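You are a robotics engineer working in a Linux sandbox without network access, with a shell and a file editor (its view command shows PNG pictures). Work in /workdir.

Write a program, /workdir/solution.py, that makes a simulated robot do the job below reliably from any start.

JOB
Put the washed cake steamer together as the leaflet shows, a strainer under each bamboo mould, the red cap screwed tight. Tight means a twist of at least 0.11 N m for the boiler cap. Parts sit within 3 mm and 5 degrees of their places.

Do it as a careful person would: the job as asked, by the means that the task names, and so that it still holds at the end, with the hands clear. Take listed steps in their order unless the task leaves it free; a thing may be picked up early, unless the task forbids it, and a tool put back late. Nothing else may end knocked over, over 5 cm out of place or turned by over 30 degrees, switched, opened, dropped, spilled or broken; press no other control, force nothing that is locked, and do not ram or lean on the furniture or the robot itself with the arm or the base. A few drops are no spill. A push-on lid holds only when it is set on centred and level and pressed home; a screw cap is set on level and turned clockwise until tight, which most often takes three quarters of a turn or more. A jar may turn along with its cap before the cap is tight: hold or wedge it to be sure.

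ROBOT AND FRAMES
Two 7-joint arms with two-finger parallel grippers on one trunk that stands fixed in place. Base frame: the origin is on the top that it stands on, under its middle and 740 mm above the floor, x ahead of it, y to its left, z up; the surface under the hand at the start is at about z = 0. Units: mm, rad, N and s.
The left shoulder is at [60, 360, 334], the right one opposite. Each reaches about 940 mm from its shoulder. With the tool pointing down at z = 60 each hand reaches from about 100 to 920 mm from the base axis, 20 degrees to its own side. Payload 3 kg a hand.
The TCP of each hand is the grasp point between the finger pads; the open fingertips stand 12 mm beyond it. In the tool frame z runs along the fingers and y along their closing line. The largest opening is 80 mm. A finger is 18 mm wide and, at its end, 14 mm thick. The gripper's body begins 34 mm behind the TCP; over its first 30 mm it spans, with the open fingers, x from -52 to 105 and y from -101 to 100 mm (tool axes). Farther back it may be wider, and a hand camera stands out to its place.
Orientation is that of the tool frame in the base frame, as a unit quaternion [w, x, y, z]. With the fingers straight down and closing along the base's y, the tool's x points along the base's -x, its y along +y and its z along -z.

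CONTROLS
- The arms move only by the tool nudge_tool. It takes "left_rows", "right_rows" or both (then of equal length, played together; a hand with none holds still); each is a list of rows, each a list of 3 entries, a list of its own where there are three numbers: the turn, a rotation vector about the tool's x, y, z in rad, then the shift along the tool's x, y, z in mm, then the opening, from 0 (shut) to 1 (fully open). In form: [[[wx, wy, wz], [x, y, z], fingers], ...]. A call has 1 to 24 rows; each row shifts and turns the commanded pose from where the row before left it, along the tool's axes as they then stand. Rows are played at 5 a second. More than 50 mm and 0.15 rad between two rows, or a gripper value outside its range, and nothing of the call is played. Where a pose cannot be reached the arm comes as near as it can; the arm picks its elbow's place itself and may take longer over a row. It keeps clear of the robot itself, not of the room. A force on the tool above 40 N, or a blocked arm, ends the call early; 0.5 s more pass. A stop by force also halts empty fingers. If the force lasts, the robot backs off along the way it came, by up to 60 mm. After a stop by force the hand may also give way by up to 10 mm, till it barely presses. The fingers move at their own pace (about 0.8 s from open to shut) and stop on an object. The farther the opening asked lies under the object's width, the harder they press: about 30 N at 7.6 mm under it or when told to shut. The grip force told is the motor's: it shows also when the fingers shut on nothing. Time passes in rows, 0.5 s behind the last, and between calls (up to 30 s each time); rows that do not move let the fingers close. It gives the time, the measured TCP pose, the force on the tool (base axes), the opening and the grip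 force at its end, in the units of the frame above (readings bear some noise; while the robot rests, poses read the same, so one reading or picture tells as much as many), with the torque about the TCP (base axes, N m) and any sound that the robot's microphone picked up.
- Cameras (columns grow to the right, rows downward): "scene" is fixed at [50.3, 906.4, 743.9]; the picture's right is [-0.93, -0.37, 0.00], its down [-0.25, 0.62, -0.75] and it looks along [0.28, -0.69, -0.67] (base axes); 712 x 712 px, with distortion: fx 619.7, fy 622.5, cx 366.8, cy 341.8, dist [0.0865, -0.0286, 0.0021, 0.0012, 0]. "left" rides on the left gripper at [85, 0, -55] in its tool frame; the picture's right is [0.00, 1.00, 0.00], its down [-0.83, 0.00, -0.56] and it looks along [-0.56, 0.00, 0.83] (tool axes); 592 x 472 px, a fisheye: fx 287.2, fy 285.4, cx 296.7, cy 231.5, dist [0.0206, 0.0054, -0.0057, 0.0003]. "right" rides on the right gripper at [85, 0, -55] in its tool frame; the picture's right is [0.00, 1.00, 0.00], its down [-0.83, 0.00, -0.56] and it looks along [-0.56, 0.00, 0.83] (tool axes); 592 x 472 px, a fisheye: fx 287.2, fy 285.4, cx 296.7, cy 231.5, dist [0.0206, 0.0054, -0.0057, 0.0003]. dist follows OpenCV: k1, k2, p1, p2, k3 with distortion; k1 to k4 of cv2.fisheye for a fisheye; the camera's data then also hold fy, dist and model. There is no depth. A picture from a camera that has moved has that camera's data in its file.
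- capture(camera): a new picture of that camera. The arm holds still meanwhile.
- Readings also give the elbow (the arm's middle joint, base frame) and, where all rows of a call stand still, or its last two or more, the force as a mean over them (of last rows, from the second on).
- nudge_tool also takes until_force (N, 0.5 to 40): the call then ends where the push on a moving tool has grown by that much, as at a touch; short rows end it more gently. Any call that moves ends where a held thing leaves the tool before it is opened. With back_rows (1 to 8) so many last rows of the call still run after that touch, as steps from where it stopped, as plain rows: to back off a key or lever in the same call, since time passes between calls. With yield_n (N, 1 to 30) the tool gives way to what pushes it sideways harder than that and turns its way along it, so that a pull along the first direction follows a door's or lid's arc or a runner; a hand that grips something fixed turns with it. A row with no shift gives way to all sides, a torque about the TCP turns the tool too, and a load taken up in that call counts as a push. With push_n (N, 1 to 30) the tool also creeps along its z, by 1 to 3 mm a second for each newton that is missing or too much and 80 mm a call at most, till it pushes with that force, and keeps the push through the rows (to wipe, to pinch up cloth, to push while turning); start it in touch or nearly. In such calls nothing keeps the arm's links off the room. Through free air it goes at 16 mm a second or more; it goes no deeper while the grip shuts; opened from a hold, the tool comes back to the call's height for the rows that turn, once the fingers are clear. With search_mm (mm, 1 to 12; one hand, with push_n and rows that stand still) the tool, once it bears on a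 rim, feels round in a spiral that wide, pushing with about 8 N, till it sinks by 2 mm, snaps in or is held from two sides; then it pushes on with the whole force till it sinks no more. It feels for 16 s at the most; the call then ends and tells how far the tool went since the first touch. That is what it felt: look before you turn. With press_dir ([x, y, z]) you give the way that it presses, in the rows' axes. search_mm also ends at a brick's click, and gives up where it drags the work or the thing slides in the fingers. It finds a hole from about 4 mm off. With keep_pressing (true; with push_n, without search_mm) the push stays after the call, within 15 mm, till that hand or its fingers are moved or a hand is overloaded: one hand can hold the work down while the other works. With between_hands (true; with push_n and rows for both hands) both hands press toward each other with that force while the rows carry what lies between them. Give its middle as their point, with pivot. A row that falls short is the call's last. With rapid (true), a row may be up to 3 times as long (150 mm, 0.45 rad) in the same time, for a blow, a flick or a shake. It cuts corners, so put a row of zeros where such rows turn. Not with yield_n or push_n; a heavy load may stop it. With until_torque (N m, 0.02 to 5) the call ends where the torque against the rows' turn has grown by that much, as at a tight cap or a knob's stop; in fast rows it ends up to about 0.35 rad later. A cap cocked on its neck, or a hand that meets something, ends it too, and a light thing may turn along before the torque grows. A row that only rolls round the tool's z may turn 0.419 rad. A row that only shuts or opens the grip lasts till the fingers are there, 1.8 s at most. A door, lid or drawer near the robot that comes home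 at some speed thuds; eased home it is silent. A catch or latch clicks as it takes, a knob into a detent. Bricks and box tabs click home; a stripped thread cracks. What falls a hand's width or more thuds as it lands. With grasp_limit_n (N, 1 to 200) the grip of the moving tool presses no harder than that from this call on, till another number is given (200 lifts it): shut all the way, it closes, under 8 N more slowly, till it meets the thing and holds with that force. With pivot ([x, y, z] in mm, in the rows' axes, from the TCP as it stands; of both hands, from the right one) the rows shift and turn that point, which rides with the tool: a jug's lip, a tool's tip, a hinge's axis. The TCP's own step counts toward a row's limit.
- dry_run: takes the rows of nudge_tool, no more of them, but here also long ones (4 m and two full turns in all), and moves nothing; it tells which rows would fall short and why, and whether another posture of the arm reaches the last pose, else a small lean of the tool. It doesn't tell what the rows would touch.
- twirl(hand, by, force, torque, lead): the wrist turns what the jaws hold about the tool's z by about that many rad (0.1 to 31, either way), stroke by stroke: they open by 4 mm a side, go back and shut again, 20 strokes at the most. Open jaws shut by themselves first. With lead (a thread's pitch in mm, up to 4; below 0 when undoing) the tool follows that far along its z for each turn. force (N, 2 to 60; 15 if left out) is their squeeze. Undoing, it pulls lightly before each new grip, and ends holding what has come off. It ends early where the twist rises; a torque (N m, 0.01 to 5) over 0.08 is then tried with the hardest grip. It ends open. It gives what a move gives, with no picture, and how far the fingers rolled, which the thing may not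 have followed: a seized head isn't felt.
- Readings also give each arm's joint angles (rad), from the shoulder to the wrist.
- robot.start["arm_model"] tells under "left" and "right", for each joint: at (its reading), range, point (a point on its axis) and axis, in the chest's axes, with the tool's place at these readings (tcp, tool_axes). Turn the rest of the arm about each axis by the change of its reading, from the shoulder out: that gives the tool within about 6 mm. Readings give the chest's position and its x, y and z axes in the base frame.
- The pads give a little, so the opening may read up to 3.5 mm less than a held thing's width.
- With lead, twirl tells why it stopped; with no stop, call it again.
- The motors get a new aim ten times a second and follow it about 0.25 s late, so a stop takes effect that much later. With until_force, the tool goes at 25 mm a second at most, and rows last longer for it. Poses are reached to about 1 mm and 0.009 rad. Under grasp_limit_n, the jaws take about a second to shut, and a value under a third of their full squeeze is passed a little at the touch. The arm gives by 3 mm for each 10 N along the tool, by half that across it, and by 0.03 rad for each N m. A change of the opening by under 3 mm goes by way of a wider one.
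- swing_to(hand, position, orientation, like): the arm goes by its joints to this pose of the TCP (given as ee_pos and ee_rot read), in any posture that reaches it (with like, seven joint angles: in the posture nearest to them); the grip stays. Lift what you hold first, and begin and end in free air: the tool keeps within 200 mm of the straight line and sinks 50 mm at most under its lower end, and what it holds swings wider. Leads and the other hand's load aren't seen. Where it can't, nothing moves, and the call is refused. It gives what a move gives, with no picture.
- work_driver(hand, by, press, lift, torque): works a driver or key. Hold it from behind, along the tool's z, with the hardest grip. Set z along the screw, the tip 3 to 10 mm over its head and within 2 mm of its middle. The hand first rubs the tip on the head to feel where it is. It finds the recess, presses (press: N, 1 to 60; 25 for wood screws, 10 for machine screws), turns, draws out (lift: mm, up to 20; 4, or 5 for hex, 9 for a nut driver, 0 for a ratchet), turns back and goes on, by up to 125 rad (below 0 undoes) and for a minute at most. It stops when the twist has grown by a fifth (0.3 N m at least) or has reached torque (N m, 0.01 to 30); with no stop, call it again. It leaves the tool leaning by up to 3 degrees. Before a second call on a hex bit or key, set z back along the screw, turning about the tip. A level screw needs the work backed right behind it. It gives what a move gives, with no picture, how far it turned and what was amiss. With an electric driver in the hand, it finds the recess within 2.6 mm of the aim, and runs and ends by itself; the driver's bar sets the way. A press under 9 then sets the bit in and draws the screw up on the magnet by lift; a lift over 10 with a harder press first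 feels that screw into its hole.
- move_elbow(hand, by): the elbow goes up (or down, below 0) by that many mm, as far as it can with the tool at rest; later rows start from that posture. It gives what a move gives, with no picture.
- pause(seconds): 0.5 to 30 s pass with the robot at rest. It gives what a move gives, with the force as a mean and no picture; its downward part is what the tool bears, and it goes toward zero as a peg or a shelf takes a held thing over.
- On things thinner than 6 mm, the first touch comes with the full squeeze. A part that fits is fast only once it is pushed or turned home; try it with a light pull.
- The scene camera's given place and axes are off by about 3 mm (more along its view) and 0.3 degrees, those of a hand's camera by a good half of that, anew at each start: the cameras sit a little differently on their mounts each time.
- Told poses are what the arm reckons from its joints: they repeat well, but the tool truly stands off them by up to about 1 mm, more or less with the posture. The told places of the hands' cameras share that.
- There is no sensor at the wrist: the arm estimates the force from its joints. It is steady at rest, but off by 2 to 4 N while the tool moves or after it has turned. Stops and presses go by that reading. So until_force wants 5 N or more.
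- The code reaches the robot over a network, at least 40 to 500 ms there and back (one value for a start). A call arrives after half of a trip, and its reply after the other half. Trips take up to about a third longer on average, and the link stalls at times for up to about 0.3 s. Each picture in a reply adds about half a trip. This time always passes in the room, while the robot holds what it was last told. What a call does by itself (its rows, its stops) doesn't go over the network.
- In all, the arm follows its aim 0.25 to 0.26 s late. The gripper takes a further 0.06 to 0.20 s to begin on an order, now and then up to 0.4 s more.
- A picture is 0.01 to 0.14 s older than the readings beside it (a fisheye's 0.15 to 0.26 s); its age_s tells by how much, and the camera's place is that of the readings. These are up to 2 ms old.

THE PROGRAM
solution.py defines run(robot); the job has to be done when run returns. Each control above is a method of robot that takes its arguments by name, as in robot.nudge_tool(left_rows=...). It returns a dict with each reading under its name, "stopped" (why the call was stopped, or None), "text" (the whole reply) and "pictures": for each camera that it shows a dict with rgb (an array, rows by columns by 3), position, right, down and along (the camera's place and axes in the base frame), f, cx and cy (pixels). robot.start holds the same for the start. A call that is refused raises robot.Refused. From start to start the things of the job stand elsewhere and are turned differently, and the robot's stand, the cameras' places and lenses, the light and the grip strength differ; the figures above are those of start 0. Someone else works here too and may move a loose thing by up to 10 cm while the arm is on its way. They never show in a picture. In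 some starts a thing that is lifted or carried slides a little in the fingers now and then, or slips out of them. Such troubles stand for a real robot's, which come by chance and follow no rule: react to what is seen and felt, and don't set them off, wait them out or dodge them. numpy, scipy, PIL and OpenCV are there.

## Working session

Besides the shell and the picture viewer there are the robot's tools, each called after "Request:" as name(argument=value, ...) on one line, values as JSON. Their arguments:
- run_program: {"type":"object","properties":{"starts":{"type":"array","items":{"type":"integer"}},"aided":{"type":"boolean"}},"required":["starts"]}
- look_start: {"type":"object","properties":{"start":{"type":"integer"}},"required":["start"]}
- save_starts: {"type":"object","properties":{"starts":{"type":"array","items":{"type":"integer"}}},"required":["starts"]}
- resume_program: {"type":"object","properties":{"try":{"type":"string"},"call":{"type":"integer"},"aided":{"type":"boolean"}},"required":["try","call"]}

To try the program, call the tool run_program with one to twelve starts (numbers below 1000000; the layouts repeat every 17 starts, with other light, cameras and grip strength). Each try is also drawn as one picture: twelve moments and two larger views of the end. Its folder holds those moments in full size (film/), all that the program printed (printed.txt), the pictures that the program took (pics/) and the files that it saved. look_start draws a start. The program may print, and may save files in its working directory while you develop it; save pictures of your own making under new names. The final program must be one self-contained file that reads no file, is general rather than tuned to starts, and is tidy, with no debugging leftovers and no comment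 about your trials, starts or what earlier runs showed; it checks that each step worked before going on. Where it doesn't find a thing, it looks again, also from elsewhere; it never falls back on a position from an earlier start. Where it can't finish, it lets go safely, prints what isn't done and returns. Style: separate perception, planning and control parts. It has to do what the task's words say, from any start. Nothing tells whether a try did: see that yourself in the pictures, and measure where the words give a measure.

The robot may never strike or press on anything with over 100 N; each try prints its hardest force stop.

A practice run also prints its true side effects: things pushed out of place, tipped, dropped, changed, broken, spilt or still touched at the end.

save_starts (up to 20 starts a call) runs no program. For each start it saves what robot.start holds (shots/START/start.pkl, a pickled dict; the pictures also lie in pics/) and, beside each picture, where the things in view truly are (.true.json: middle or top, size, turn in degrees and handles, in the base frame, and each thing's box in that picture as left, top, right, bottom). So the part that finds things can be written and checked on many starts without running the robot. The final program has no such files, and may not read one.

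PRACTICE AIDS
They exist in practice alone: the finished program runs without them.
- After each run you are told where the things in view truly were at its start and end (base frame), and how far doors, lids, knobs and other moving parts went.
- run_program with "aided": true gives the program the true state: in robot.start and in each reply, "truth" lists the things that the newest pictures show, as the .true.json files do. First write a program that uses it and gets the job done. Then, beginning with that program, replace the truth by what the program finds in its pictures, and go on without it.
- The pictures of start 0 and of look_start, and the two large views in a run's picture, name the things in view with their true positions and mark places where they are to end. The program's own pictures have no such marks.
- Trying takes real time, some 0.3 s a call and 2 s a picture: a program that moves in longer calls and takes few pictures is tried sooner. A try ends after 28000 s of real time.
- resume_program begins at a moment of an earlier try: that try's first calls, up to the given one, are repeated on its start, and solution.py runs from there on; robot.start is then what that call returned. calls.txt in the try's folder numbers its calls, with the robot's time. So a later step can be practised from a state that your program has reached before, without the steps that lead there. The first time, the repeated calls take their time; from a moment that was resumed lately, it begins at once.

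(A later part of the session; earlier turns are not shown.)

```bash
cd /workdir && cat src/20_arm.py src/25_plan.py
```

```text
# ======================================================================================
# Planning: the arms
# ======================================================================================

class Arm:
    """Kinematics and bulk of one arm. Joint angles are in the arm's own convention, see from_reading."""

    LINKS = ((0, 0, 0), (0, 0, -1), (0, 316, 1), (82.5, 0, 1), (-82.5, 384, -1), (0, 0, 1), (88, 0, 1))
    TOOL_LENGTH = 207.0
    CONVENTION = {"left": ((-1, 1, -1, -1, -1, -1, -1), -1), "right": ((1, 1, 1, -1, 1, -1, 1), 1)}
    # link, x, y, z, radius; link 0 is the fixed foot
    BALLS = np.array([
        (0, 0, 0, -310, 74), (0, 0, 0, -240, 62), (0, -50, 38, -300, 62), (0, -50, -38, -300, 62),
        (0, -105, 38, -295, 60), (0, -105, -38, -295, 60),
        (1, 0, 0, -190, 60), (1, 0, -10, -140, 60), (1, 0, -45, -80, 58), (1, 0, -70, 0, 58), (1, 0, -25, 0, 60),
        (2, 0, 0, 25, 60), (2, 0, 0, 70, 58), (2, 0, -80, 45, 58), (2, 0, -135, 10, 60), (2, 0, -185, 0, 60),
        (3, 0, 0, -100, 60), (3, 20, 15, -55, 56), (3, 82, 60, 0, 54), (3, 82, 20, 0, 54),
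        (4, 0, 0, 20, 54), (4, 0, 0, 60, 54), (4, -55, 55, 25, 54), (4, -82, 100, 0, 58),
        (5, 0, 0, -225, 58), (5, 0, 35, -185, 48), (5, 0, 68, -140, 36), (5, 0, 82, -100, 34), (5, 0, 86, -60, 34),
        (5, 0, 78, 0, 50), (5, 0, 35, 0, 50),
        (6, 0, 0, 5, 50), (6, 45, 5, 5, 48), (6, 88, 35, 0, 48), (6, 88, -10, 0, 48),
        (7, 0, 0, 75, 46), (7, 35, 35, 82, 28), (7, 52, 52, 84, 20)], float)

    def __init__(self, side, model, chest):
        sign, mirror = self.CONVENTION[side]
        self.side = side
        self.sign = np.array(sign, float)
        self.zero = np.array([0, 0, 0, 0, 0, np.pi, mirror * np.pi / 4])
        self.shoulder = np.array(model["point"][0], float) + chest
        self.tool = pose([0, 0, self.TOOL_LENGTH], turn_z(mirror * 0.75 * np.pi))
        self.low, self.high = np.sort(self.from_reading(np.array(model["range"]).T), axis=0)
        self.high[5] = np.pi        # a loaded arm does not swing through the stretched wrist
        self.link, self.radii = self.BALLS[:, 0].astype(int), self.BALLS[:, 4]
        sideways = np.isin(self.link, (2, 4, 6))[:, None]
        self.centres = self.BALLS[:, 1:4] * np.where(sideways, [1, 1, mirror], [1, mirror, 1])

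    def from_reading(self, angles):
        return self.sign * np.asarray(angles, float) + self.zero

    def to_reading(self, q):
        return (q - self.zero) * self.sign

    def step(self, index, angle):
        offset, length, twist = self.LINKS[index]
        c, s, flat = np.cos(angle), np.sin(angle), 1 - abs(twist)
        T = np.zeros(np.shape(angle) + (4, 4))
        T[..., 0, 0], T[..., 0, 1], T[..., 0, 3] = c, -s, offset
        T[..., 1, 0], T[..., 1, 1], T[..., 1, 2], T[..., 1, 3] = s * flat, c * flat, -twist, -twist * length
        T[..., 2, 0], T[..., 2, 1], T[..., 2, 2], T[..., 2, 3] = s * twist, c * twist, flat, flat * length
        T[..., 3, 3] = 1
        return T

    def frames(self, q):
        """The foot, the seven links and the tool, for any array of postures."""
        q = np.asarray(q, float)
        chain = [np.broadcast_to(pose(self.shoulder), q.shape[:-1] + (4, 4))]
        for index in range(7):
            chain.append(chain[-1] @ self.step(index, q[..., index]))
        return np.stack(chain + [chain[-1] @ self.tool], axis=-3)

    def tool_pose(self, q):
        return self.frames(q)[..., 8, :, :]

    def ball_centres(self, frames):
        at = frames[..., self.link, :3, :]
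        return np.einsum("...ij,...j->...i", at[..., :3], self.centres) + at[..., 3]

    def slack(self, q):
        """Angle from each posture to its nearest joint limit."""
        return np.minimum(q - self.low, self.high - q).min(-1)

    def postures(self, targets, samples):
        """All postures that reach each of some tool poses, with the last joint sampled: target numbers, postures."""
        number = np.repeat(np.arange(len(targets)), samples)
        q7 = np.tile(np.linspace(self.low[6], self.high[6], samples), len(targets))
        wrist = targets[number] @ invert(self.tool) @ invert(self.step(6, q7))
        to_shoulder = np.einsum("nji,nj->ni", wrist[:, :3, :3], self.shoulder - wrist[:, :3, 3])
        offset, upper, lower = self.LINKS[3][0], self.LINKS[2][1], self.LINKS[4][1]
        a, b = np.hypot(offset, upper), np.hypot(offset, lower)
        with np.errstate(invalid="ignore"):
            inner = np.arccos((a * a + b * b - (to_shoulder ** 2).sum(1)) / (2 * a * b))
            q4 = inner + np.arctan2(upper, offset) + np.arctan2(lower, offset) - 2 * np.pi
            across = offset - offset * np.cos(q4) - upper * np.sin(q4)
            along = offset * np.sin(q4) - upper * np.cos(q4) - lower
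            first = np.arcsin(to_shoulder[:, 2] / across)
        found = []
        for q5 in (first, wrap(np.pi - first)):
            q6 = np.arctan2(along, across * np.cos(q5)) - np.arctan2(to_shoulder[:, 1], to_shoulder[:, 0])
            q6 = wrap(q6 - 1.87) + 1.87
            R = (wrist @ invert(self.step(3, q4) @ self.step(4, q5) @ self.step(5, q6)))[:, :3, :3]
            for flip in (1, -1):
                q1 = np.arctan2(flip * R[:, 1, 2], flip * R[:, 0, 2])
                q2 = flip * np.arccos(np.clip(R[:, 2, 2], -1, 1))
                q3 = np.arctan2(flip * R[:, 2, 1], -flip * R[:, 2, 0])
                found.append(np.stack([q1, q2, q3, q4, q5, q6, q7], 1))
        found = np.concatenate(found)
        valid = self.slack(np.nan_to_num(found, nan=np.inf)) > 0
        return np.tile(number, 4)[valid], found[valid]

    def track(self, q, targets):
        """Postures along a list of tool poses, with the least joint motion; and how far they fall short (mm)."""
        path, short = [], 0.0
        for target in targets:
            for _ in range(3):
                frames = self.frames(q)
                axes, points, tool = frames[..., 1:8, :3, 2], frames[..., 1:8, :3, 3], frames[..., 8, :, :]
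                J = np.concatenate([np.cross(axes, tool[..., None, :3, 3] - points), 300 * axes], -1)
                spin = 0.5 * np.cross(tool[..., :3, :3], target[..., :3, :3], axis=-2).sum(-1)
                error = np.concatenate([target[..., :3, 3] - tool[..., :3, 3], 300 * spin], -1)
                gain = np.linalg.solve(np.swapaxes(J, -1, -2) @ J + 25 * np.eye(6), error[..., None])
                q = np.clip(q + (J @ gain)[..., 0], self.low, self.high)
            short = np.maximum(short, np.linalg.norm(error, axis=-1))
            path.append(q)
        return np.stack(path, -2), short



# ======================================================================================
# Planning: free space and ways through it
# ======================================================================================

def solids_of(thing):
    if thing.kind is not PLATE:
        return [Solid(thing.pose, thing.kind.radius, 0, thing.kind.height)]
    return ([Solid(thing.pose, PLATE_HALF, 0, PLATE_FACE), Solid(thing.pose, PLATE.radius, 0, PLATE.height)]
            + [Solid(thing.pose, NOZZLE_RADIUS, 0, nozzle[2], nozzle) for nozzle in NOZZLES])


def mast_solids(camera):
    """The stand between the arms. Its pole leans back, and toward the fixed camera where it carries that."""
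    foot = np.array([0.0, 0.0, 107.0])
    tips = [np.array([-170.0, 0.0, 900.0])]
    if np.hypot(*camera[:2]) < 350:
        tips.append(camera - [130, 0, 150])
    solids = [Solid(pose(), 49, 0, 68), Solid(pose(), 32, 68, 88), Solid(pose(), (97, 25), 87, 108, (-24, 0)),
              Solid(pose(camera), 70, -70, 70)]
    for tip in tips:
        pole = pose(foot, aligned(tip - foot))
        solids += [Solid(pole, 22, 0, 150), Solid(pole, 40, 150, 400), Solid(pole, 65, 400, 1000)]
    return solids


def solids_in(scene, without=None):
    """Everything that the arms must not touch. Till the table has been surveyed, all that could stand on it."""
    solids = mast_solids(scene.fixed_camera)
    solids += [Solid(wall, (500, 2000), -1000, 2000, (500, 0)) for wall in scene.walls]
    if scene.boiler is None or scene.leaflet is None:
        return solids + [Solid(pose(), (330, 900), 0, 125, (470, 0)), Solid(pose(), (130, 900), 0, 275, (700, 0))]
    solids += [Solid(scene.boiler, BOILER_HALF, 0, BOILER_RIM), Solid(scene.boiler, NECK_RADIUS, 0, NECK[2], NECK),
               Solid(scene.leaflet @ pose(rotation=turn([0, LEAFLET_LEAN, 0])), (60, LEAFLET_HALF_WIDTH + 5),
                     0, LEAFLET_LENGTH + 5, (57, 0))]
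    for tray, side in itertools.product(scene.trays, (-1, 1)):
        solids += [Solid(tray, (3, TRAY_HALF[1]), 0, TRAY_RIM, (side * (TRAY_HALF[0] - 3), 0)),
                   Solid(tray, (TRAY_HALF[0], 3), 0, TRAY_RIM, (0, side * (TRAY_HALF[1] - 3)))]
    return solids + [solid for thing in scene.things if thing is not without for solid in solids_of(thing)]


def load_balls(kind, grasp):
    """Balls that cover a held thing, in the tool frame; grasp is the tool's pose in the thing's frame."""
    if kind is PLATE:
        centres, radius = list(itertools.product(np.linspace(-88, 88, 7), np.linspace(-69, 69, 6), [12])), 19
    else:
        count = int(np.ceil(kind.height / 25))
        centres, radius = [(0, 0, (k + 0.5) * kind.height / count) for k in range(count)], kind.radius + 2
    return np.column_stack([carry(invert(grasp), centres), np.full(len(centres), radius)])


def bulk(arm, q):
    """Balls that cover a whole arm, in the base frame."""
    frames = arm.frames(q)
    hand = np.array([(0, -62, -62, 56), (0, 62, -62, 56), (0, 0, -62, 58), (85, 0, -68, 35), (0, -35, -5, 35),
                     (0, 35, -5, 35)], float)
    return np.vstack([np.column_stack([arm.ball_centres(frames), arm.radii]),
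                      np.column_stack([carry(frames[8], hand[:, :3]), hand[:, 3]])])


@dataclass(frozen=True)
class Margins:
    arm: float       # what the links, the gripper's body and the fingers or the load keep from things
    body: float
    finger: float
    floor: float     # the height that they all keep
    robot: float     # what they keep from the robot beyond what its own control demands


TRAVEL = Margins(18, 20, 18, 85, 11)
HOVER = Margins(16, 14, 12, 0, 0)
WORK = Margins(14, 4.5, 2, -20, 0)
SEATING = Margins(14, 4.5, -15, -20, 0)     # over a seat the fingers are free by design, and close to its face


class Space:
    """The room that one arm has, with its fingers at some width and perhaps a load, among solids and the other arm.

    A room of zero means that the margins are just kept. The load also stays out of the solids in no_load_in.
    """

    AMPLE = 25.0
    OWN_GAP, OTHER_GAP, FOOT_RADIUS, FOOT_HEIGHT = 21.0, 36.0, 104.0, 165.0    # the control halts an arm at these

    def __init__(self, arm, solids, other, width, margins, load=None, no_load_in=()):
        self.arm, self.solids, self.other, self.margins, self.no_load_in = arm, solids, other, margins, no_load_in
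        self.feet = [Solid(pose(arm.shoulder * [1, side, 0]), self.FOOT_RADIUS, 0, self.FOOT_HEIGHT) for side in (1, -1)]
        hand = hand_balls(width)
        self.tool_balls = hand if load is None else np.vstack([hand, load])
        self.body, self.hand, self.load = slice(len(hand) - FINGER_BALLS), slice(len(hand)), slice(len(hand), None)
        self.tool_reach = self.tool_balls[:, 3] + margins.finger
        self.tool_reach[self.body] += margins.body - margins.finger

    def room_among(self, centres, reach, solids):
        """Least free distance between each set of balls and some solids."""
        points, reaches = centres.reshape(-1, 3), np.tile(reach, len(centres))
        room = np.full(len(points), self.AMPLE)
        watch = reach.max() + self.AMPLE
        low, high = points.min(0) - watch, points.max(0) + watch
        for solid in solids:
            if (solid.centre + solid.extent > low).all() and (solid.centre - solid.extent < high).all():
                near = np.flatnonzero(np.abs(points[:, 2] - solid.centre[2]) < solid.extent[2] + watch)
                near = near[(np.abs(points[near, :2] - solid.centre[:2]) < solid.extent[:2] + watch).all(1)]
                room[near] = np.minimum(room[near], solid.distance(points[near]) - reaches[near])
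        return room.reshape(len(centres), -1).min(1)

    def room_from_other_arm(self, centres, radii):
        points, reach = centres.reshape(-1, 3), radii + self.OTHER_GAP + self.margins.robot
        watch = self.other[:, 3:] + reach.max() + self.AMPLE
        near = self.other[((self.other[:, :3] + watch > points.min(0)) & (self.other[:, :3] - watch < points.max(0))).all(1)]
        if not len(near):
            return self.AMPLE
        return ((cdist(points, near[:, :3]) - near[:, 3]).min(1).reshape(len(centres), -1) - reach).min(1)

    def room_of_tool(self, poses):
        centres, radii = carry(poses, self.tool_balls[:, :3]), self.tool_balls[:, 3]
        room = np.minimum(self.room_among(centres, self.tool_reach, self.solids), self.room_from_other_arm(centres, radii))
        room = np.minimum(room, self.room_among(centres[:, self.hand], radii[self.hand] + self.margins.robot, self.feet))
        room = np.minimum(room, (centres[:, self.body, 2] - self.tool_reach[self.body]).min(1) - TRAY_FLOOR)
        if self.no_load_in:
            room = np.minimum(room, self.room_among(centres[:, self.load], self.tool_reach[self.load], self.no_load_in))
        return np.minimum(room, (centres[..., 2] - radii).min(1) - self.margins.floor)

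    def room_of_arm(self, frames):
        """The room of the links, and that between the far end of the arm and its own near end."""
        arm, margins = self.arm, self.margins
        centres = arm.ball_centres(frames)
        moving, radii = centres[:, arm.link > 1], arm.radii[arm.link > 1]
        room = np.minimum(self.room_among(moving, radii + margins.arm, self.solids), self.room_from_other_arm(moving, radii))
        room = np.minimum(room, self.room_among(moving, radii + margins.robot, self.feet))
        room = np.minimum(room, (moving[..., 2] - radii).min(1) - max(margins.floor, TRAY_RIM + margins.arm))
        tool = self.tool_balls[::2]
        for balls, radii, near_end in ((carry(frames[:, 8], tool[:, :3]), tool[:, 3], (arm.link > 0) & (arm.link <= 4)),
                                       (centres[:, arm.link >= 5], arm.radii[arm.link >= 5], arm.link <= 2)):
            own = centres[:, near_end]
            squares = ((balls ** 2).sum(-1)[:, :, None] + (own ** 2).sum(-1)[:, None]
                       - 2 * balls @ np.swapaxes(own, 1, 2))
            gaps = np.sqrt(np.maximum(squares, 0)) - radii[:, None] - arm.radii[near_end]
            room = np.minimum(room, gaps.min((1, 2)) - self.OWN_GAP - margins.robot)
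        return room

    def room(self, q):
        frames = self.arm.frames(q)
        return np.minimum(self.room_of_tool(frames[:, 8]), self.room_of_arm(frames))


JOINT_WEIGHT = np.array([1.0, 1.0, 0.8, 0.8, 0.5, 0.5, 0.25])
< truncated lines 264-311 >
... (160, 7))
        fresh = np.clip(levelled(np.clip(fresh, arm.low, arm.high)), arm.low + 0.1, arm.high - 0.1)
        nodes = np.vstack([anchors, fresh[free(fresh)][:40 if spread else 0]])
        cost = effort(nodes[:, None], nodes[None]) + 0.3
        cost[2:][arm.slack(nodes[2:]) < 0.03] = np.inf
        known = {}
        for _ in range(200):
            length, before = dijkstra(cost, indices=0, return_predecessors=True)
            if not np.isfinite(length[1]):
                break
            route = [1]
            while route[0] != 0:
                route.insert(0, before[route[0]])
            for i, j in zip(route, route[1:]):
                if (i, j) not in known:
                    line = joint_line(nodes[i], nodes[j])
                    known[i, j] = free(line[2::6]).all() and free(line).all()
                if not known[i, j]:
                    cost[i, j] = cost[j, i] = np.inf
                    break
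            else:
                return [q for i, j in zip(route, route[1:]) for q in swings_along(arm, nodes[i], nodes[j])]
    return None


# ======================================================================================
# Planning: grasps
# ======================================================================================

FINGER_GAP = 6.5
JOINT_SLACK = 0.07
YAWS = np.radians(np.arange(0, 360, 7.5))


def opening_for(kind):
    return 2 * (kind.radius + (2 if kind is PLATE else 1) * FINGER_GAP)


def awkwardness(arm, q):
    """A cost for postures near joint limits, with a low or flung-out elbow or a twisted shoulder."""
    return (0.12 / np.maximum(arm.slack(q), 0.02) + 0.15 * np.abs(q[..., 2]) + 0.1 * np.abs(q[..., 4])
            + 0.6 * np.maximum(np.abs(q[..., 1]) - 0.9, 0) + 0.5 * np.maximum(np.abs(q[..., 0]) - 1.7, 0))


def tightness(room):
    return 10 / (np.maximum(room, 0) + 2.5)


@dataclass
class Approach:
    """A way to work: swing to the posture at the first pose, go across to the second and straight down to the third."""
    side: str
    posture: np.ndarray
    poses: np.ndarray
    cost: float
    choice: int


def first_free(space, poses, directions, distances):
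    """Each pose shifted along its direction by the least of the distances that frees the tool; nan if none does."""
    freed = np.full_like(poses, np.nan)
    for distance in distances:
        waiting = np.flatnonzero(np.isnan(freed[:, 0, 0]) & np.isfinite(poses[:, 0, 0]))
        if len(waiting):
            tried = shifted(poses, distance * directions)[waiting]
            free = space.room_of_tool(tried) > 1
            freed[waiting[free]] = tried[free]
    return freed


def away_from_posts(arm, poses):
    """The level shifts that bring tool poses to an easy distance from the stand and the arms' feet."""
    posts, easy = np.array([arm.shoulder, arm.shoulder * [1, -1, 1], np.zeros(3)]), np.array([235.0, 235.0, 170.0])
    outward = (poses[:, None, :3, 3] - posts) * [1, 1, 0]
    return (unit(outward) * np.maximum(easy - np.linalg.norm(outward, axis=2), 0)[..., None]).sum(1)


def ways_in(hover, travel, targets, aside, seating):
    """The three poses of the approaches to tool poses, and the numbers of the targets that they belong to.

    Beside a post the last leg may slant, in the plane between the fingers. The first pose lies away from the posts,
    and by aside away from the camera's side.
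    """
    ahead = unit(np.cross(targets[:, :3, 1], -UP) * [1, 1, 0])
    outward = (away_from_posts(hover.arm, targets) * ahead).sum(1)
    slanting = np.flatnonzero((np.abs(outward) > 35) & (not seating))
    slants = UP + np.sign(outward[slanting, None]) * ahead[slanting]
    for rise in (10, 22, 36) if len(slanting) else ():
        slants[hover.room_of_tool(shifted(targets[slanting], rise * np.nan_to_num(slants))) < -10] = np.nan
    slanting, slants = slanting[np.isfinite(slants[:, 0])], slants[np.isfinite(slants[:, 0])]
    number = np.append(np.arange(len(targets)), slanting)
    above = first_free(hover, targets[number], np.vstack([np.tile(UP, (len(targets), 1)), slants]),
                       (60 if seating else 45) + np.array([0, 20, 45, 70, 100, 140]))
    first = shifted(above, away_from_posts(hover.arm, above) - aside * ahead[number])
    first = first_free(travel, first, UP, (0, 20, 40, 60, 85, 120))
    found = np.isfinite(first[:, 0, 0])
    return np.stack([first, above, targets[number]], 1)[found], number[found]


def approaches(work, hover, travel, targets, aside=0.0):
    """The best approaches to each of some tool poses."""
    arm = work.arm
    tool_room = work.room_of_tool(targets) if len(targets) else np.zeros(0)
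    choice = np.flatnonzero(tool_room > 0)
    corners, number = ways_in(hover, travel, targets[choice], aside, work.margins is SEATING)
    choice = choice[number]
    if not len(choice):
        return []
    number, q = arm.postures(corners[:, 2], 48)
    number, q = number[arm.slack(q) > JOINT_SLACK], q[arm.slack(q) > JOINT_SLACK]
    if not len(q):
        return []
    room = np.minimum(tool_room[choice[number]], work.room_of_arm(arm.frames(q)))
    order = np.argsort(awkwardness(arm, q) + tightness(room))
    order = order[room[order] > 0]
    if not len(order):
        return []
    best = np.concatenate([order[number[order] == index][:16:3] for index in np.unique(number)])
    choice, corners, q, room = choice[number[best]], corners[number[best]], q[best], room[best]
    steps = [corners[:, k] + share * (corners[:, k - 1] - corners[:, k]) for k in (2, 1) for share in (0.25, 0.5, 0.75, 1)]
    path, short = arm.track(q, steps)
    room = np.minimum(room, work.room(path[:, :4].reshape(-1, 7)).reshape(len(q), -1).min(1))
    path = np.concatenate([q[:, None], path], 1)
    bustle = np.abs(np.diff(path, axis=1)).sum(1).max(1)
    good = np.flatnonzero((room > 0) & (short < 1) & (arm.slack(path).min(1) > JOINT_SLACK) & (bustle < 1.5))
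    for space, index in ((travel, 8), (hover, 7), (hover, 6), (hover, 5)):
        good = good[space.room(path[good, index]) > 0] if len(good) else good
    slant = np.linalg.norm(unit(corners[:, 1, :3, 3] - corners[:, 2, :3, 3])[:, :2], axis=1)
    cost = tightness(room) + awkwardness(arm, path).max(1) + bustle + 0.4 * slant
    return [Approach(arm.side, path[k, -1], corners[k], cost[k], choice[k]) for k in good]


def grasps_for(kind):
    """Tool poses in an upright thing's frame, with a cost: leaning, off-centre and shallow grips are second best."""
    if kind is PLATE:
        styles = itertools.product((0, 10, -10, 20, 30), [0], [0])
    else:
        styles = itertools.product((0, 8, -8, 16, -16, -23, -29, 24, 32, 39, 46, 51), (0, -5, 5), (0, 4))
    grasps = [(pose([ahead, 0, kind.grip + higher], downward(0, np.radians(pitch))),
               max(0.035 * pitch, -0.05 * pitch) + 0.14 * abs(ahead) + 0.15 * higher) for pitch, ahead, higher in styles]
    return sorted(grasps, key=lambda grasp: grasp[1])


def spun(frame, grasp, angles):
    """The grasp on a thing at that frame, turned about the thing's axis by each of the angles."""
    spins = np.tile(np.eye(4), (len(angles), 1, 1))
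    spins[:, :3, :3] = turn(np.outer(angles, UP))
    return frame @ spins @ grasp


class Planner:
    """Chooses arms, grasps and ways in the scene as it is known."""

    def __init__(self, scene, arms):
        self.scene, self.arms = scene, arms
        self.rng = np.random.default_rng(0)
        self.rest = {side: self.resting_posture(arm) for side, arm in arms.items()}

    @staticmethod
    def resting_posture(arm):
        """Upright over the arm's own foot, where it is least in the other one's way."""
        _, postures = arm.postures(pose(arm.shoulder + [320, 0, 266], downward(0, 0.5))[None], 200)
        return postures[np.argmin(np.abs(postures[:, [0, 2]]).sum(1))]

    def space(self, side, width, margins, thing=None, grasp=None, other_posture=None):
        """The space of one arm beside the other at rest. A thing with a grasp is carried; one without is worked on."""
        other = self.arms[OTHER[side]]
        other_bulk = bulk(other, self.rest[other.side] if other_posture is None else other_posture)
        load = None if grasp is None else load_balls(thing.kind, grasp)
        no_load_in = []
        if load is not None and thing.kind is CAP:
            no_load_in = [Solid(self.scene.boiler, (95, BOILER_HALF[1] - 5), 0, 2000, (-45, 0))]
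        return Space(self.arms[side], solids_in(self.scene, thing), other_bulk, width, margins, load, no_load_in)

    def spaces(self, side, margins, thing, grasp):
        """The spaces for the three legs of an approach to where a thing is gripped or set down."""
        width = opening_for(thing.kind)
        return (self.space(side, width, margins, thing), self.space(side, width, HOVER, thing, grasp),
                self.space(side, width, TRAVEL, thing, grasp))

    def places(self, side, thing, grasp, seat, spins):
        """Approaches that bring a thing, held by that grasp, to its seat at any of the spins."""
        aside = 0 if thing.kind is PLATE else 25 + 45 * max(grasp[2, 0], 0)
        return approaches(*self.spaces(side, SEATING, thing, grasp), spun(seat, grasp, spins), aside)

    def pick(self, thing, seat, postures, avoid=()):
        """The best approach to grip a thing such that the same arm can then set it on the seat; None if none."""
        width, best, best_cost = opening_for(thing.kind), None, np.inf
        work = {side: self.space(side, width, WORK, thing) for side in self.arms}
        least_rest = 0.9
        for (grasp, style_cost), side in itertools.product(grasps_for(thing.kind), self.arms):
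            if style_cost + tightness(Space.AMPLE) + least_rest > best_cost:
                break
            targets = spun(thing.pose, grasp, YAWS)
            room = work[side].room_of_tool(targets)
            worth = np.flatnonzero((room > 0) & (style_cost + tightness(room) + least_rest < best_cost))
            picks = len(worth) and approaches(*self.spaces(side, WORK, thing, grasp), targets[worth]) or []
            picks = [way for way in picks if style_cost + way.cost < best_cost
                     and not any(side == s and effort(way.posture, q) < 0.4 for s, q in avoid)]
            places = picks and self.places(side, thing, grasp, seat, YAWS if thing.kind is PLATE else YAWS[::2])
            if not places:
                continue
            starts, ends = (np.array([way.posture for way in ways]) for ways in (picks, places))
            onward = 0.2 * effort(starts[:, None], ends[None]) + 0.4 * np.array([way.cost for way in places])
            if thing.kind is PLATE:
                mismatch = YAWS[[worth[way.choice] for way in picks], None] - YAWS[[way.choice for way in places]]
                onward[np.abs(wrap(mismatch, np.pi)) > 0.01] = np.inf
            cost = style_cost + np.array([way.cost for way in picks]) + 0.12 * effort(starts, postures[side])
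            cost += onward.min(1) - 0.4
            if cost.min() < best_cost:
                best, best_cost = picks[cost.argmin()], cost.min()
        return best

    def place(self, side, thing, grasp, seat, posture):
        """Approaches that set a held thing on its seat, the best first."""
        ways = self.places(side, thing, grasp, seat, np.array([0, np.pi]) if thing.kind is PLATE else YAWS)
        return sorted(ways, key=lambda way: way.cost + 0.3 * effort(way.posture, posture))

    def hindrance(self, thing, seat, postures):
        """A loose neighbour without which the thing could be gripped, or None."""
        everything = self.scene.things
        distance = {other: np.linalg.norm(other.pose[:2, 3] - thing.pose[:2, 3]) for other in everything
                    if other is not thing and not other.fitted and other.kind is not PLATE}
        try:
            for other in sorted(distance, key=distance.get)[:3]:
                self.scene.things = [each for each in everything if each is not other]
                if distance[other] < 250 and self.pick(thing, seat, postures):
                    return other
        finally:
            self.scene.things = everything
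        return None

    def free_spot(self, thing, away_from=None):
        """Where a small thing can stand with room all round, in easy reach."""
        x, y = np.meshgrid(np.arange(250, 480, 10.0), np.arange(-520, 521, 10.0))
        points = np.column_stack([x.ravel(), y.ravel(), np.full(x.size, 10.0)])
        room = np.full(len(points), 110.0)
        for solid in solids_in(self.scene, thing):
            room = np.minimum(room, solid.distance(points) * (2.2 if solid.half[-1] < TRAY_RIM else 1))
        if away_from is not None:
            room = np.minimum(room, 0.5 * np.linalg.norm(points[:, :2] - away_from.pose[:2, 3], axis=1))
        on_tray = np.array([self.scene.ground(point) for point in points]) > 0
        worth = room + 30 * on_tray - 0.15 * np.abs(points[:, 0] - 390) - 0.05 * np.abs(points[:, 1] - thing.pose[1, 3])
        spot = points[worth.argmax()]
        return pose([spot[0], spot[1], self.scene.ground(spot)])

    def screwing(self, cap, postures):
        """The best approach to the cap from straight above."""
        grasp = pose([0, 0, CAP.grip], downward(0))
        targets = spun(pose(cap.pose[:3, 3]), grasp, YAWS)
        ways = [way for side in self.arms for way in approaches(*self.spaces(side, SEATING, cap, grasp), targets)]
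        return min(ways, default=None, key=lambda way: way.cost + 0.3 * effort(way.posture, postures[way.side]))

    def lookouts(self, point, height, postures, sides=("left", "right"), yaws=YAWS[::4]):
        """Arms and postures that hold a camera over a point, looking down; the best first."""
        found = []
        for side in sides:
            arm, space = self.arms[side], self.space(side, 80, TRAVEL)
            tools = np.array([pose(np.append(point[:2], height), downward(yaw, pitch)) @ pose(-HAND_CAMERA)
                              for yaw in yaws for pitch in (0.6, 0.3)])
            number, q = arm.postures(tools, 48)
            if len(q):
                room = space.room(q)
                cost = (awkwardness(arm, q) + tightness(room) + 0.3 * effort(q, postures[side]) + 0.7 * (number % 2)
                        + np.where((room > 0) & (arm.slack(q) > 0.08), 0, np.inf))
                found += [(cost[k], side, q[k]) for k in np.argsort(cost)[:20:5] if np.isfinite(cost[k])]
        return [(side, q) for _, side, q in sorted(found, key=lambda entry: entry[0])]

    def can_follow(self, side, posture, poses, width, thing, margins=WORK):
        """Whether the arm gets straight through these poses with nearly all of its margins left."""
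        arm = self.arms[side]
        corners = [arm.tool_pose(posture), *poses]
        path, short = arm.track(posture, [step for a, b in zip(corners, corners[1:]) for step in between(a, b, 5)])
        return short < 1.5 and self.space(side, width, margins, thing).room(path).min() > -1.5
```

```bash
cd /workdir && cat src/30_control.py dev/aided.py dev/log.py
```

```text
# ======================================================================================
# Control: one arm
# ======================================================================================

class Trouble(Exception):
    """A step did not work out; the job goes on from what is seen next."""


class Hand:
    """Moves one arm and keeps its latest readings."""

    def __init__(self, robot, side):
        self.robot, self.side = robot, side
        self.arm = Arm(side, robot.start["arm_model"][side], np.array(robot.start["chest position"]))
        self.load, self.grasp = None, None      # what it holds, and the tool's pose in that thing's frame
        self.way_out = []                       # the poses that lead back to free air, the last one first
        self.read(robot.start)
        self.aim, self.opening = self.pose, FULL_OPENING

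    def read(self, reply):
        w, x, y, z = reply[self.side + "_ee_rot"]
        self.pose = pose(reply[self.side + "_ee_pos"], Rotation.from_quat([x, y, z, w]).as_matrix())
        self.posture = self.arm.from_reading(reply[self.side + "_joint angles"])
        self.width = reply[self.side + "_width"]
        self.stopped = reply["stopped"]

    def stands_in(self, posture):
        """Whether the tool and the elbow are where they are in that posture."""
        here, there = self.arm.frames(np.array([self.posture, posture]))
        distance, angle = separation(here[8], there[8])
        return distance < 5 and angle < 0.03 and separation(here[4], there[4])[0] < 35

    def check_hold(self):
        if self.load is not None and self.width < 2 * self.load.kind.radius - 8:
            raise Trouble(f"the {self.load.kind.name} has left the fingers")

    def rows_through(self, poses):
        changes = (invert(a) @ b for a, b in zip([self.aim, *poses], poses))
        return [[Rotation.from_matrix(change[:3, :3]).as_rotvec().tolist(), change[:3, 3].tolist(),
                 self.opening / FULL_OPENING] for change in changes]

    def nudge(self, rows, **options):
        self.read(self.robot.nudge_tool(**{self.side + "_rows": rows}, **options))

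    def reaches(self, corners):
        """Asks the robot whether the arm gets straight through these poses."""
        poses = [step for a, b in zip([self.aim, *corners], corners) for step in between(a, b, 4)]
        return "fall short" not in self.robot.dry_run(**{self.side + "_rows": self.rows_through(poses)})["text"]

    def move(self, target, step=15.0, until_force=None):
        """Straight to a pose. With until_force it tells whether it touched something on the way."""
        distance, angle = separation(self.aim, target)
        start, way = self.aim[:3, 3], unit(target[:3, 3] - self.aim[:3, 3])
        poses = between(self.aim, target, int(max(distance / step, angle / 0.08)) + 1)
        for first in range(0, len(poses), 24):
            self.nudge(self.rows_through(poses[first:first + 24]), **({"until_force": until_force} if until_force else {}))
            self.aim = poses[first:first + 24][-1]
            touched = bool(until_force and self.stopped and "as was asked" in self.stopped)
            short = not touched and (self.stopped or separation(self.pose, self.aim)[0] > 3)
            if touched:
                self.aim = pose(start + way * ((self.pose[:3, 3] - start) @ way), self.aim[:3, :3])
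            elif short:
                self.aim = self.pose
            self.check_hold()
            if short:
                raise Trouble(f"the {self.side} arm fell short: {self.stopped or 'out of reach'}")
            if touched:
                return True
        return False

    def enter(self, target, step=15.0):
        """Moves among the things, and notes the way back."""
        self.way_out.append(self.aim)
        self.move(target, step)

    def back_out(self, step=15.0):
        while self.way_out:
            self.move(self.way_out.pop(), step)

    def feel_in(self):
        """Feels for the seat under the held thing, and pushes it home."""
        self.nudge(self.rows_through([self.aim] * 3), push_n=10, search_mm=4, press_dir=(-self.pose[2, :3]).tolist())
        self.aim = self.pose
        self.check_hold()

    def swing(self, posture):
        target = self.arm.tool_pose(posture)
        x, y, z, w = Rotation.from_matrix(target[:3, :3]).as_quat()
        reply = self.robot.swing_to(hand=self.side, position=target[:3, 3].tolist(), orientation=[w, x, y, z],
                                    like=self.arm.to_reading(posture).tolist())
        self.read(reply)
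        self.aim = self.pose if self.stopped else target
        self.check_hold()
        if self.stopped:
            raise Trouble(f"the {self.side} arm was stopped: {self.stopped}")

    def set_fingers(self, opening):
        self.load = None
        if abs(opening - self.opening) > 3:
            self.opening = opening
            self.nudge([[[0, 0, 0], [0, 0, 0], opening / FULL_OPENING]])

    def grip(self, thing):
        self.set_fingers(0.0)
        if abs(self.width - 2 * thing.kind.radius + 1) > 3:
            raise Trouble(f"the fingers shut to {self.width:.0f} mm, which is no {thing.kind.name}")
        self.load, self.grasp = thing, invert(thing.pose) @ self.pose

    def twirl(self, angle, torque):
        """Screws what stands between the fingers. Gives how far they rolled and whether the twist stopped them."""
        self.load = None
        reply = self.robot.twirl(hand=self.side, by=angle, force=25, torque=torque, lead=THREAD_PITCH)
        self.read(reply)
        self.aim, self.opening = self.pose, self.width
        return reply["fingers rolled"], "rose to the torque" in reply["text"]

    def capture(self):
        return self.robot.capture(camera=self.side)["pictures"][self.side]


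# ======================================================================================
# Control: the job
# ======================================================================================

@dataclass(eq=False)
class Step:
    kind: Kind
    nozzle: int = None
    thing: Thing = None


class Job:
    def __init__(self, robot):
        self.robot = robot
        self.hands = {side: Hand(robot, side) for side in OTHER}
        self.scene = Scene(fixed_camera=np.array(robot.start["pictures"]["scene"]["position"], float))
        self.sight = Sight(self.scene)
        self.planner = Planner(self.scene, {side: hand.arm for side, hand in self.hands.items()})
        self.steps = [Step(CAP), Step(PLATE)] + [Step(kind, n) for kind in (STRAINER, MOULD) for n in range(4)]
        self.cap_tight = False
        self.unreached = []         # arms and postures that did not work for a grip

    # ---- getting about

    @property
    def postures(self):
        return {side: hand.posture for side, hand in self.hands.items()}

    def travel(self, hand, goal):
        """Swings an arm to a posture through free air. False if there is no way."""
        hand.back_out()
        margins = TRAVEL
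        for _ in range(5):
            if hand.stands_in(goal):
                return True
            load, grasp = (hand.load, hand.grasp) if hand.load else (None, None)
            space = self.planner.space(hand.side, hand.width, margins, load, grasp, self.hands[OTHER[hand.side]].posture)
            way = find_way(space, hand.posture, goal, self.planner.rng, grasp[2, :3] if load else None,
                           0.35 if load and load.kind is PLATE else 0.7)
            if way is None:
                return False
            try:
                for posture in way:
                    hand.swing(posture)
                    if not hand.stands_in(posture):
                        break
                else:
                    return True
            except self.robot.Refused:
                margins = replace(margins, robot=margins.robot + 20)
        return False

    def rest(self, hand):
        if not self.travel(hand, self.planner.rest[hand.side]):
            raise Trouble(f"the {hand.side} arm finds no way to rest")

    def go(self, side, posture):
        """Brings one arm to a posture, with the other one at rest."""
        self.rest(self.hands[OTHER[side]])
        return self.travel(self.hands[side], posture)

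    # ---- looking

    def look(self, hand):
        view = self.sight.view(hand.capture(), hand.side, hand.width)
        self.sight.take_in(view, hand.load)
        return view

    def look_over(self, point, height, **choices):
        for side, posture in self.planner.lookouts(point, height, self.postures, **choices)[:4]:
            if self.go(side, posture):
                return self.look(self.hands[side])
        return None

    def survey(self):
        views = [self.sight.view(picture, name if name in OTHER else None, FULL_OPENING)
                 for name, picture in self.robot.start["pictures"].items()]
        right = self.hands["right"]
        reach = bulk(right.arm, right.posture)
        self.scene.walls = [pose([0, (reach[:, 1] - reach[:, 3]).min() - 25, 0], turn_z(-np.pi / 2)), pose([790, 0, 0])]
        for hand in self.hands.values():
            hand.move(shifted(hand.pose, 70 * UP))
        for side, y in (("left", -30), ("left", 220), ("left", 470), ("right", -280)):
            views.append(self.look_over([320, y], 370, sides=[side], yaws=[0]))
        self.sight.survey([view for view in views if view])
        wall = self.scene.walls[0][1, 3]
        if wall < -600:
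            self.look_over([320, wall + 210], 370, sides=["right"], yaws=[0])

    # ---- picking and placing

    def seat(self, step):
        if step.nozzle is None:
            return self.scene.boiler @ pose(CAP_SEAT if step.kind is CAP else PLATE_SEAT)
        return self.steps[1].thing.pose @ pose(np.append(NOZZLES[step.nozzle, :2], NOZZLE_FOOT))

    def take(self, thing, seat):
        """Grips a thing and lifts it; gives the hand that holds it, or None if there is no way to grip it."""
        for _ in range(7):
            way = self.planner.pick(thing, seat, self.postures, self.unreached)
            if way is None:
                return None
            hand, width, planned = self.hands[way.side], opening_for(thing.kind), thing.pose[:3, 3].copy()
            hand.back_out()
            hand.set_fingers(width)
            if not self.go(way.side, way.posture):
                self.unreached.append((way.side, way.posture))
                continue
            self.expect(self.look(hand), thing)
            _, above, down = shifted(way.poses, thing.pose[:3, 3] - planned)
            if np.linalg.norm(thing.pose[:3, 3] - planned) > 15 or not self.planner.can_follow(
                    way.side, hand.posture, [above, down], width, thing):
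                continue
            if not hand.reaches([above, down]):
                self.unreached.append((way.side, way.posture))
                continue
            rise, planned = above[:3, 3] - down[:3, 3], thing.pose[:3, 3].copy()
            hand.enter(above)
            hand.enter(shifted(down, rise * min((thing.kind.height - thing.kind.grip + 24) / rise[2], 1)))
            self.expect(self.look(hand), thing)
            if np.linalg.norm(thing.pose[:3, 3] - planned) > 4:
                continue
            if hand.move(shifted(down, thing.pose[:3, 3] - planned), 4, until_force=10):
                self.unreached.append((way.side, way.posture))
                raise Trouble(f"the hand met something on its way down to the {thing.kind.name}")
            hand.grip(thing)
            hand.back_out(10)
            return hand
        raise Trouble(f"the hand does not get to the {thing.kind.name}")

    def expect(self, view, thing):
        if not self.sight.locate(view, thing):
            raise Trouble(f"the {thing.kind.name} is no longer where it was")

    def check_load(self, hand):
        """Looks how the held thing sits in the fingers."""
        view = self.look(hand)
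        hand.grasp = self.sight.grasp(view, hand.load, hand.grasp, hand.pose)
        return view

    def put(self, hand, seat_now, step=None):
        thing, overlap = hand.load, hand.load.kind.overlap if step else 0
        self.check_load(hand)
        for way in self.planner.place(hand.side, thing, hand.grasp, seat_now(), hand.posture)[:12:3]:
            spin = invert(seat_now()) @ way.poses[2] @ invert(hand.grasp)
            if self.go(hand.side, way.posture):
                break
        else:
            raise Trouble(f"no way to bring the {thing.kind.name} to its place")
        self.sight.locate_seat(self.check_load(hand), step, self.steps)
        seat = seat_now() @ spin
        hand.enter(shifted(seat @ hand.grasp, (way.poses[1, 2, 3] - way.poses[2, 2, 3]) * UP))
        hand.enter(shifted(seat @ hand.grasp, (overlap + 10) * UP), 10)
        self.check_load(hand)
        hand.move(shifted(seat @ hand.grasp, (overlap + 5) * UP))
        hand.move(shifted(seat @ hand.grasp, -5 * UP), 2.5, until_force=6)
        high = (hand.pose @ invert(hand.grasp))[2, 3] - seat[2, 3]
        print("touch at", high)
        if high > 3.5:
            self.look(hand)
            hand.feel_in()
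            print("felt in to", (hand.pose @ invert(hand.grasp))[:3, 3] - seat[:3, 3])
        self.look(hand)
        hand.set_fingers(opening_for(thing.kind))
        hand.move(shifted(hand.aim, (hand.way_out.pop()[2, 3] - hand.aim[2, 3]) * UP))
        hand.back_out()
        thing.pose = seat
        self.expect(self.look(hand), thing)
        if step:
            thing.fitted, step.thing = True, thing

    def screw(self, cap):
        way = self.planner.screwing(cap, self.postures)
        hand = self.hands[way.side]
        hand.set_fingers(opening_for(CAP))
        self.go(way.side, way.posture)
        planned = cap.pose[:3, 3].copy()
        self.expect(self.look(hand), cap)
        _, above, down = shifted(way.poses, cap.pose[:3, 3] - planned)
        hand.enter(above)
        hand.enter(down, 8)
        for _ in range(9):
            rolled, tight = hand.twirl(6.0, 0.22)
            print("twirl", rolled, tight, hand.pose[:3, 3], hand.posture.round(2))
            if tight and rolled < 0.15:
                break
        self.look(hand)
        hand.move(shifted(hand.pose, 70 * UP))
        hand.way_out = []
        self.sight.locate(self.look(hand), cap)
        self.cap_tight = True

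    def do(self, step):
        things = sorted([t for t in self.scene.loose(step.kind) if not getattr(t, "tilted", 0)], key=lambda thing: -thing.pose[0, 3])
        if not things:
            print("SKIP", step.kind.name)
            if step.kind in (CAP, PLATE): raise SystemError
            step.thing = 0
            return
        if step.kind is PLATE:
            self.sight.locate_boiler([self.look_over(self.scene.boiler[:3, 3], 300, yaws=[yaw]) for yaw in (0, np.pi / 2)])
        for thing in things:
            hand = self.take(thing, self.seat(step))
            if hand:
                self.put(hand, lambda: self.seat(step), step)
                if step.kind is CAP:
                    self.screw(thing)
                return
        for thing in things:
            other = self.planner.hindrance(thing, self.seat(step), self.postures)
            spot = other and self.planner.free_spot(other, thing)
            hand = other and self.take(other, spot)
            if hand:
                return self.put(hand, lambda: spot)
        self.unreached = []
        raise Trouble(f"no way to grip the {step.kind.name}")

    def run(self):
        self.survey()
        troubles = 0
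        while troubles < 7:
            step = next((step for step in self.steps if step.thing is None), None)
            if step is None:
                break
            try:
                self.do(step)
            except Trouble as trouble:
                print("TROUBLE", trouble)
                troubles += 1
                self.recover()
        for yaw in (0, np.pi / 2):
            self.look_over(self.scene.boiler[:3, 3], 360, yaws=[yaw])
        for hand in self.hands.values():
            self.rest(hand)

    def recover(self):
        for hand in self.hands.values():
            if hand.way_out or hand.load:
                if hand.width < 10:
                    hand.load = None
                self.look(hand)
                if hand.way_out:
                    hand.set_fingers(max(hand.width + 12, 50))
                    hand.back_out()
                    self.look(hand)
        self.robot.capture(camera="scene")
        for y in (-300, 0, 300):
            self.look_over([320, self.scene.boiler[1, 3] + y], 370, yaws=[0])


def run(robot):
    Job(robot).run()


# ---------------------------------------------------------------- aided stand-in for perception
KINDS = {"boiler cap": CAP, "nozzle plate": PLATE, "steam strainer": STRAINER, "bamboo mould": MOULD}
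def true_pose(t, kind):
    return pose([t["centre"][0], t["centre"][1], t["centre"][2] - kind.height / 2 if t["tilt"] else t["foot_top_z"][0]], turn_z(np.radians(t["yaw"])))
class Sight:
    def __init__(self, scene): self.scene, self.pending = scene, []
    def view(self, picture, side, width):
        v = View(picture, side, width); v.truth = picture["truth"]; return v
    def survey(self, views):
        sc = self.scene
        for v in views:
            for t in v.truth:
                c, y = t["centre"], np.radians(t["yaw"])
                if "steamer boiler" in t["name"]: sc.boiler = pose([c[0], c[1], 0], turn_z(y))
                elif "leaflet" in t["name"]: sc.leaflet = pose([c[0], c[1], 0], turn_z(y + np.pi / 2)) @ pose([-96.5, 0, 0])
                elif "tray" in t["name"] and not any(abs(T[1, 3] - c[1]) < 50 for T in sc.trays): sc.trays.append(pose([c[0], c[1], 0], turn_z(y + np.pi / 2)))
        sc.walls = [pose([0, sc.boiler[1, 3] - 560, 0], turn_z(-np.pi / 2)), pose([790, 0, 0])]
        for v in views: self.take_in(v, None)
        print("trays", [T[:2, 3] for T in sc.trays], "things", [(t.kind.name, t.pose[:3, 3]) for t in sc.things])
    def take_in(self, view, load):
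        for t in view.truth:
            if "steamer boiler" in t["name"] and self.scene.boiler is not None:
                B = pose([t["centre"][0], t["centre"][1], 0], turn_z(np.radians(t["yaw"])))
                if np.abs(B - self.scene.boiler).max() > 0.01: print("    BOILER now", t["centre"], t["yaw"])
                self.scene.boiler = B
            kind = KINDS.get(t["name"])
            if kind is None: continue
            P = true_pose(t, kind)
            if load is not None and load.kind is kind and np.linalg.norm(P[:3, 3] + kind.grip * UP - view.position) < 125:
                print("    held", t["centre"], t["yaw"], t["tilt"], t["foot_top_z"]); continue
            same = [x for x in self.scene.things if x.kind is kind and x is not load]
            near = min(same, key=lambda x: np.linalg.norm(x.pose[:3, 3] - P[:3, 3]), default=None)
            total = len([x for x in self.scene.things if x.kind is kind])
            if near is not None and np.linalg.norm(near.pose[:3, 3] - P[:3, 3]) < 25: near.pose = P
            elif total < (1 if kind in (CAP, PLATE) else 4): self.scene.things.append(Thing(kind, P))
            else:
                seen = [true_pose(u, kind)[:3, 3] for u in view.truth if u["name"] == t["name"]]
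                gone = [x for x in same if not x.fitted and all(np.linalg.norm(x.pose[:3, 3] - s) > 25 for s in seen)]
                if gone:
                    x = min(gone, key=lambda x: np.linalg.norm(x.pose[:3, 3] - P[:3, 3]))
                    print("    MOVED", kind.name, x.pose[:3, 3], "->", t["centre"], t["tilt"]); x.pose = P
            if t["tilt"] > 2: print("    TILT", t)
            for x in same:
                if np.linalg.norm(x.pose[:3, 3] - P[:3, 3]) < 1: x.tilted = t["tilt"] > 10
    def locate(self, view, thing):
        for t in view.truth:
            if KINDS.get(t["name"]) is thing.kind and np.linalg.norm(true_pose(t, thing.kind)[:3, 3] - thing.pose[:3, 3]) < 25:
                print("    at", t["name"], t["centre"], t["yaw"], t["tilt"], t["foot_top_z"]); return True
        return False
    def grasp(self, view, thing, grasp, tool):
        guess = tool @ invert(grasp)
        for t in view.truth:
            if KINDS.get(t["name"]) is thing.kind:
                P = true_pose(t, thing.kind)
                if np.linalg.norm(P[:3, 3] - guess[:3, 3]) < 30:
                    d = tool[:3, :3].T @ (P[:3, 3] - guess[:3, 3]); print("    in hand off by", d, "tilt", t["tilt"])
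                    if thing.kind is PLATE: return invert(P) @ tool
                    if np.linalg.norm(d) > 2: return invert(shifted(guess, P[:3, 3] - guess[:3, 3])) @ tool
        return grasp
    def locate_seat(self, view, step, steps): pass
    def locate_boiler(self, views): pass


# ---------------------------------------------------------------- development only
import pickle, time, traceback, sys, builtins
LOG = []
def _brief(reply, side):
    if side + "_ee_pos" not in reply: return reply["text"][:200] if "pictures" not in reply or not reply["pictures"] else ""
    extra = [l for l in reply["text"].split("\n") if not l.startswith(("chest", "left_", "right_", "time", "right joints", "left joints"))]
    return "%s w%.1f F%s %s" % (reply[side + "_ee_pos"], reply[side + "_width"], reply[side + "_wrist_force"], " | ".join(extra)[:330])
class Spy:
    def __init__(self, robot):
        self._r, self.start, self.Refused, self.n = robot, robot.start, robot.Refused, 0
        self._keep("start", {}, robot.start)
    def _keep(self, name, kw, reply):
        r = dict(reply); tag = [f.name for f in traceback.extract_stack()[:-2] if f.filename == __file__][-6:]
        r["pictures"] = {c: dict(p, rgb=cv2.imencode(".png", p["rgb"])[1]) for c, p in reply.get("pictures", {}).items()}
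        LOG.append((self.n, name, kw, r, tag))
    def __getattr__(self, name):
        def call(**kw):
            side = kw.get("hand") or kw.get("camera") or ("left" if "left_rows" in kw else "right")
            try: reply = getattr(self._r, name)(**kw)
            except self.Refused as e:
                print("  #- %s REFUSED %s %s" % (name, e, kw)); raise
            self.n += 1
            self._keep(name, kw, reply)
            if "truth" in reply:
                Spy.truth = reply["truth"]
                for p in reply.get("pictures", {}).values(): p["truth"] = reply["truth"]
            note = ""
            if name == "swing_to": note = "dq%.3f" % np.abs(np.array(reply[side + "_joint angles"]) - kw["like"]).max()
            if name == "nudge_tool": note = "%d rows %s" % (len(kw[side + "_rows"]), {k: v for k, v in kw.items() if "rows" not in k} or "")
            print("  #%d t%.0f %s %s %s %s %s" % (self.n, reply.get("time", 0), "/".join(LOG[-1][4][-4:-2]), name[:5], side[0], note, _brief(reply, side)))
            return reply
        return call
_run = run
def run(robot):
    np.set_printoptions(precision=2, suppress=True, linewidth=200)
    for p in robot.start["pictures"].values(): p["truth"] = robot.start.get("truth")
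    try: _run(Spy(robot))
    except Exception: traceback.print_exc(file=sys.stdout)
    finally: pickle.dump(LOG, open("log.pkl", "wb"))
```

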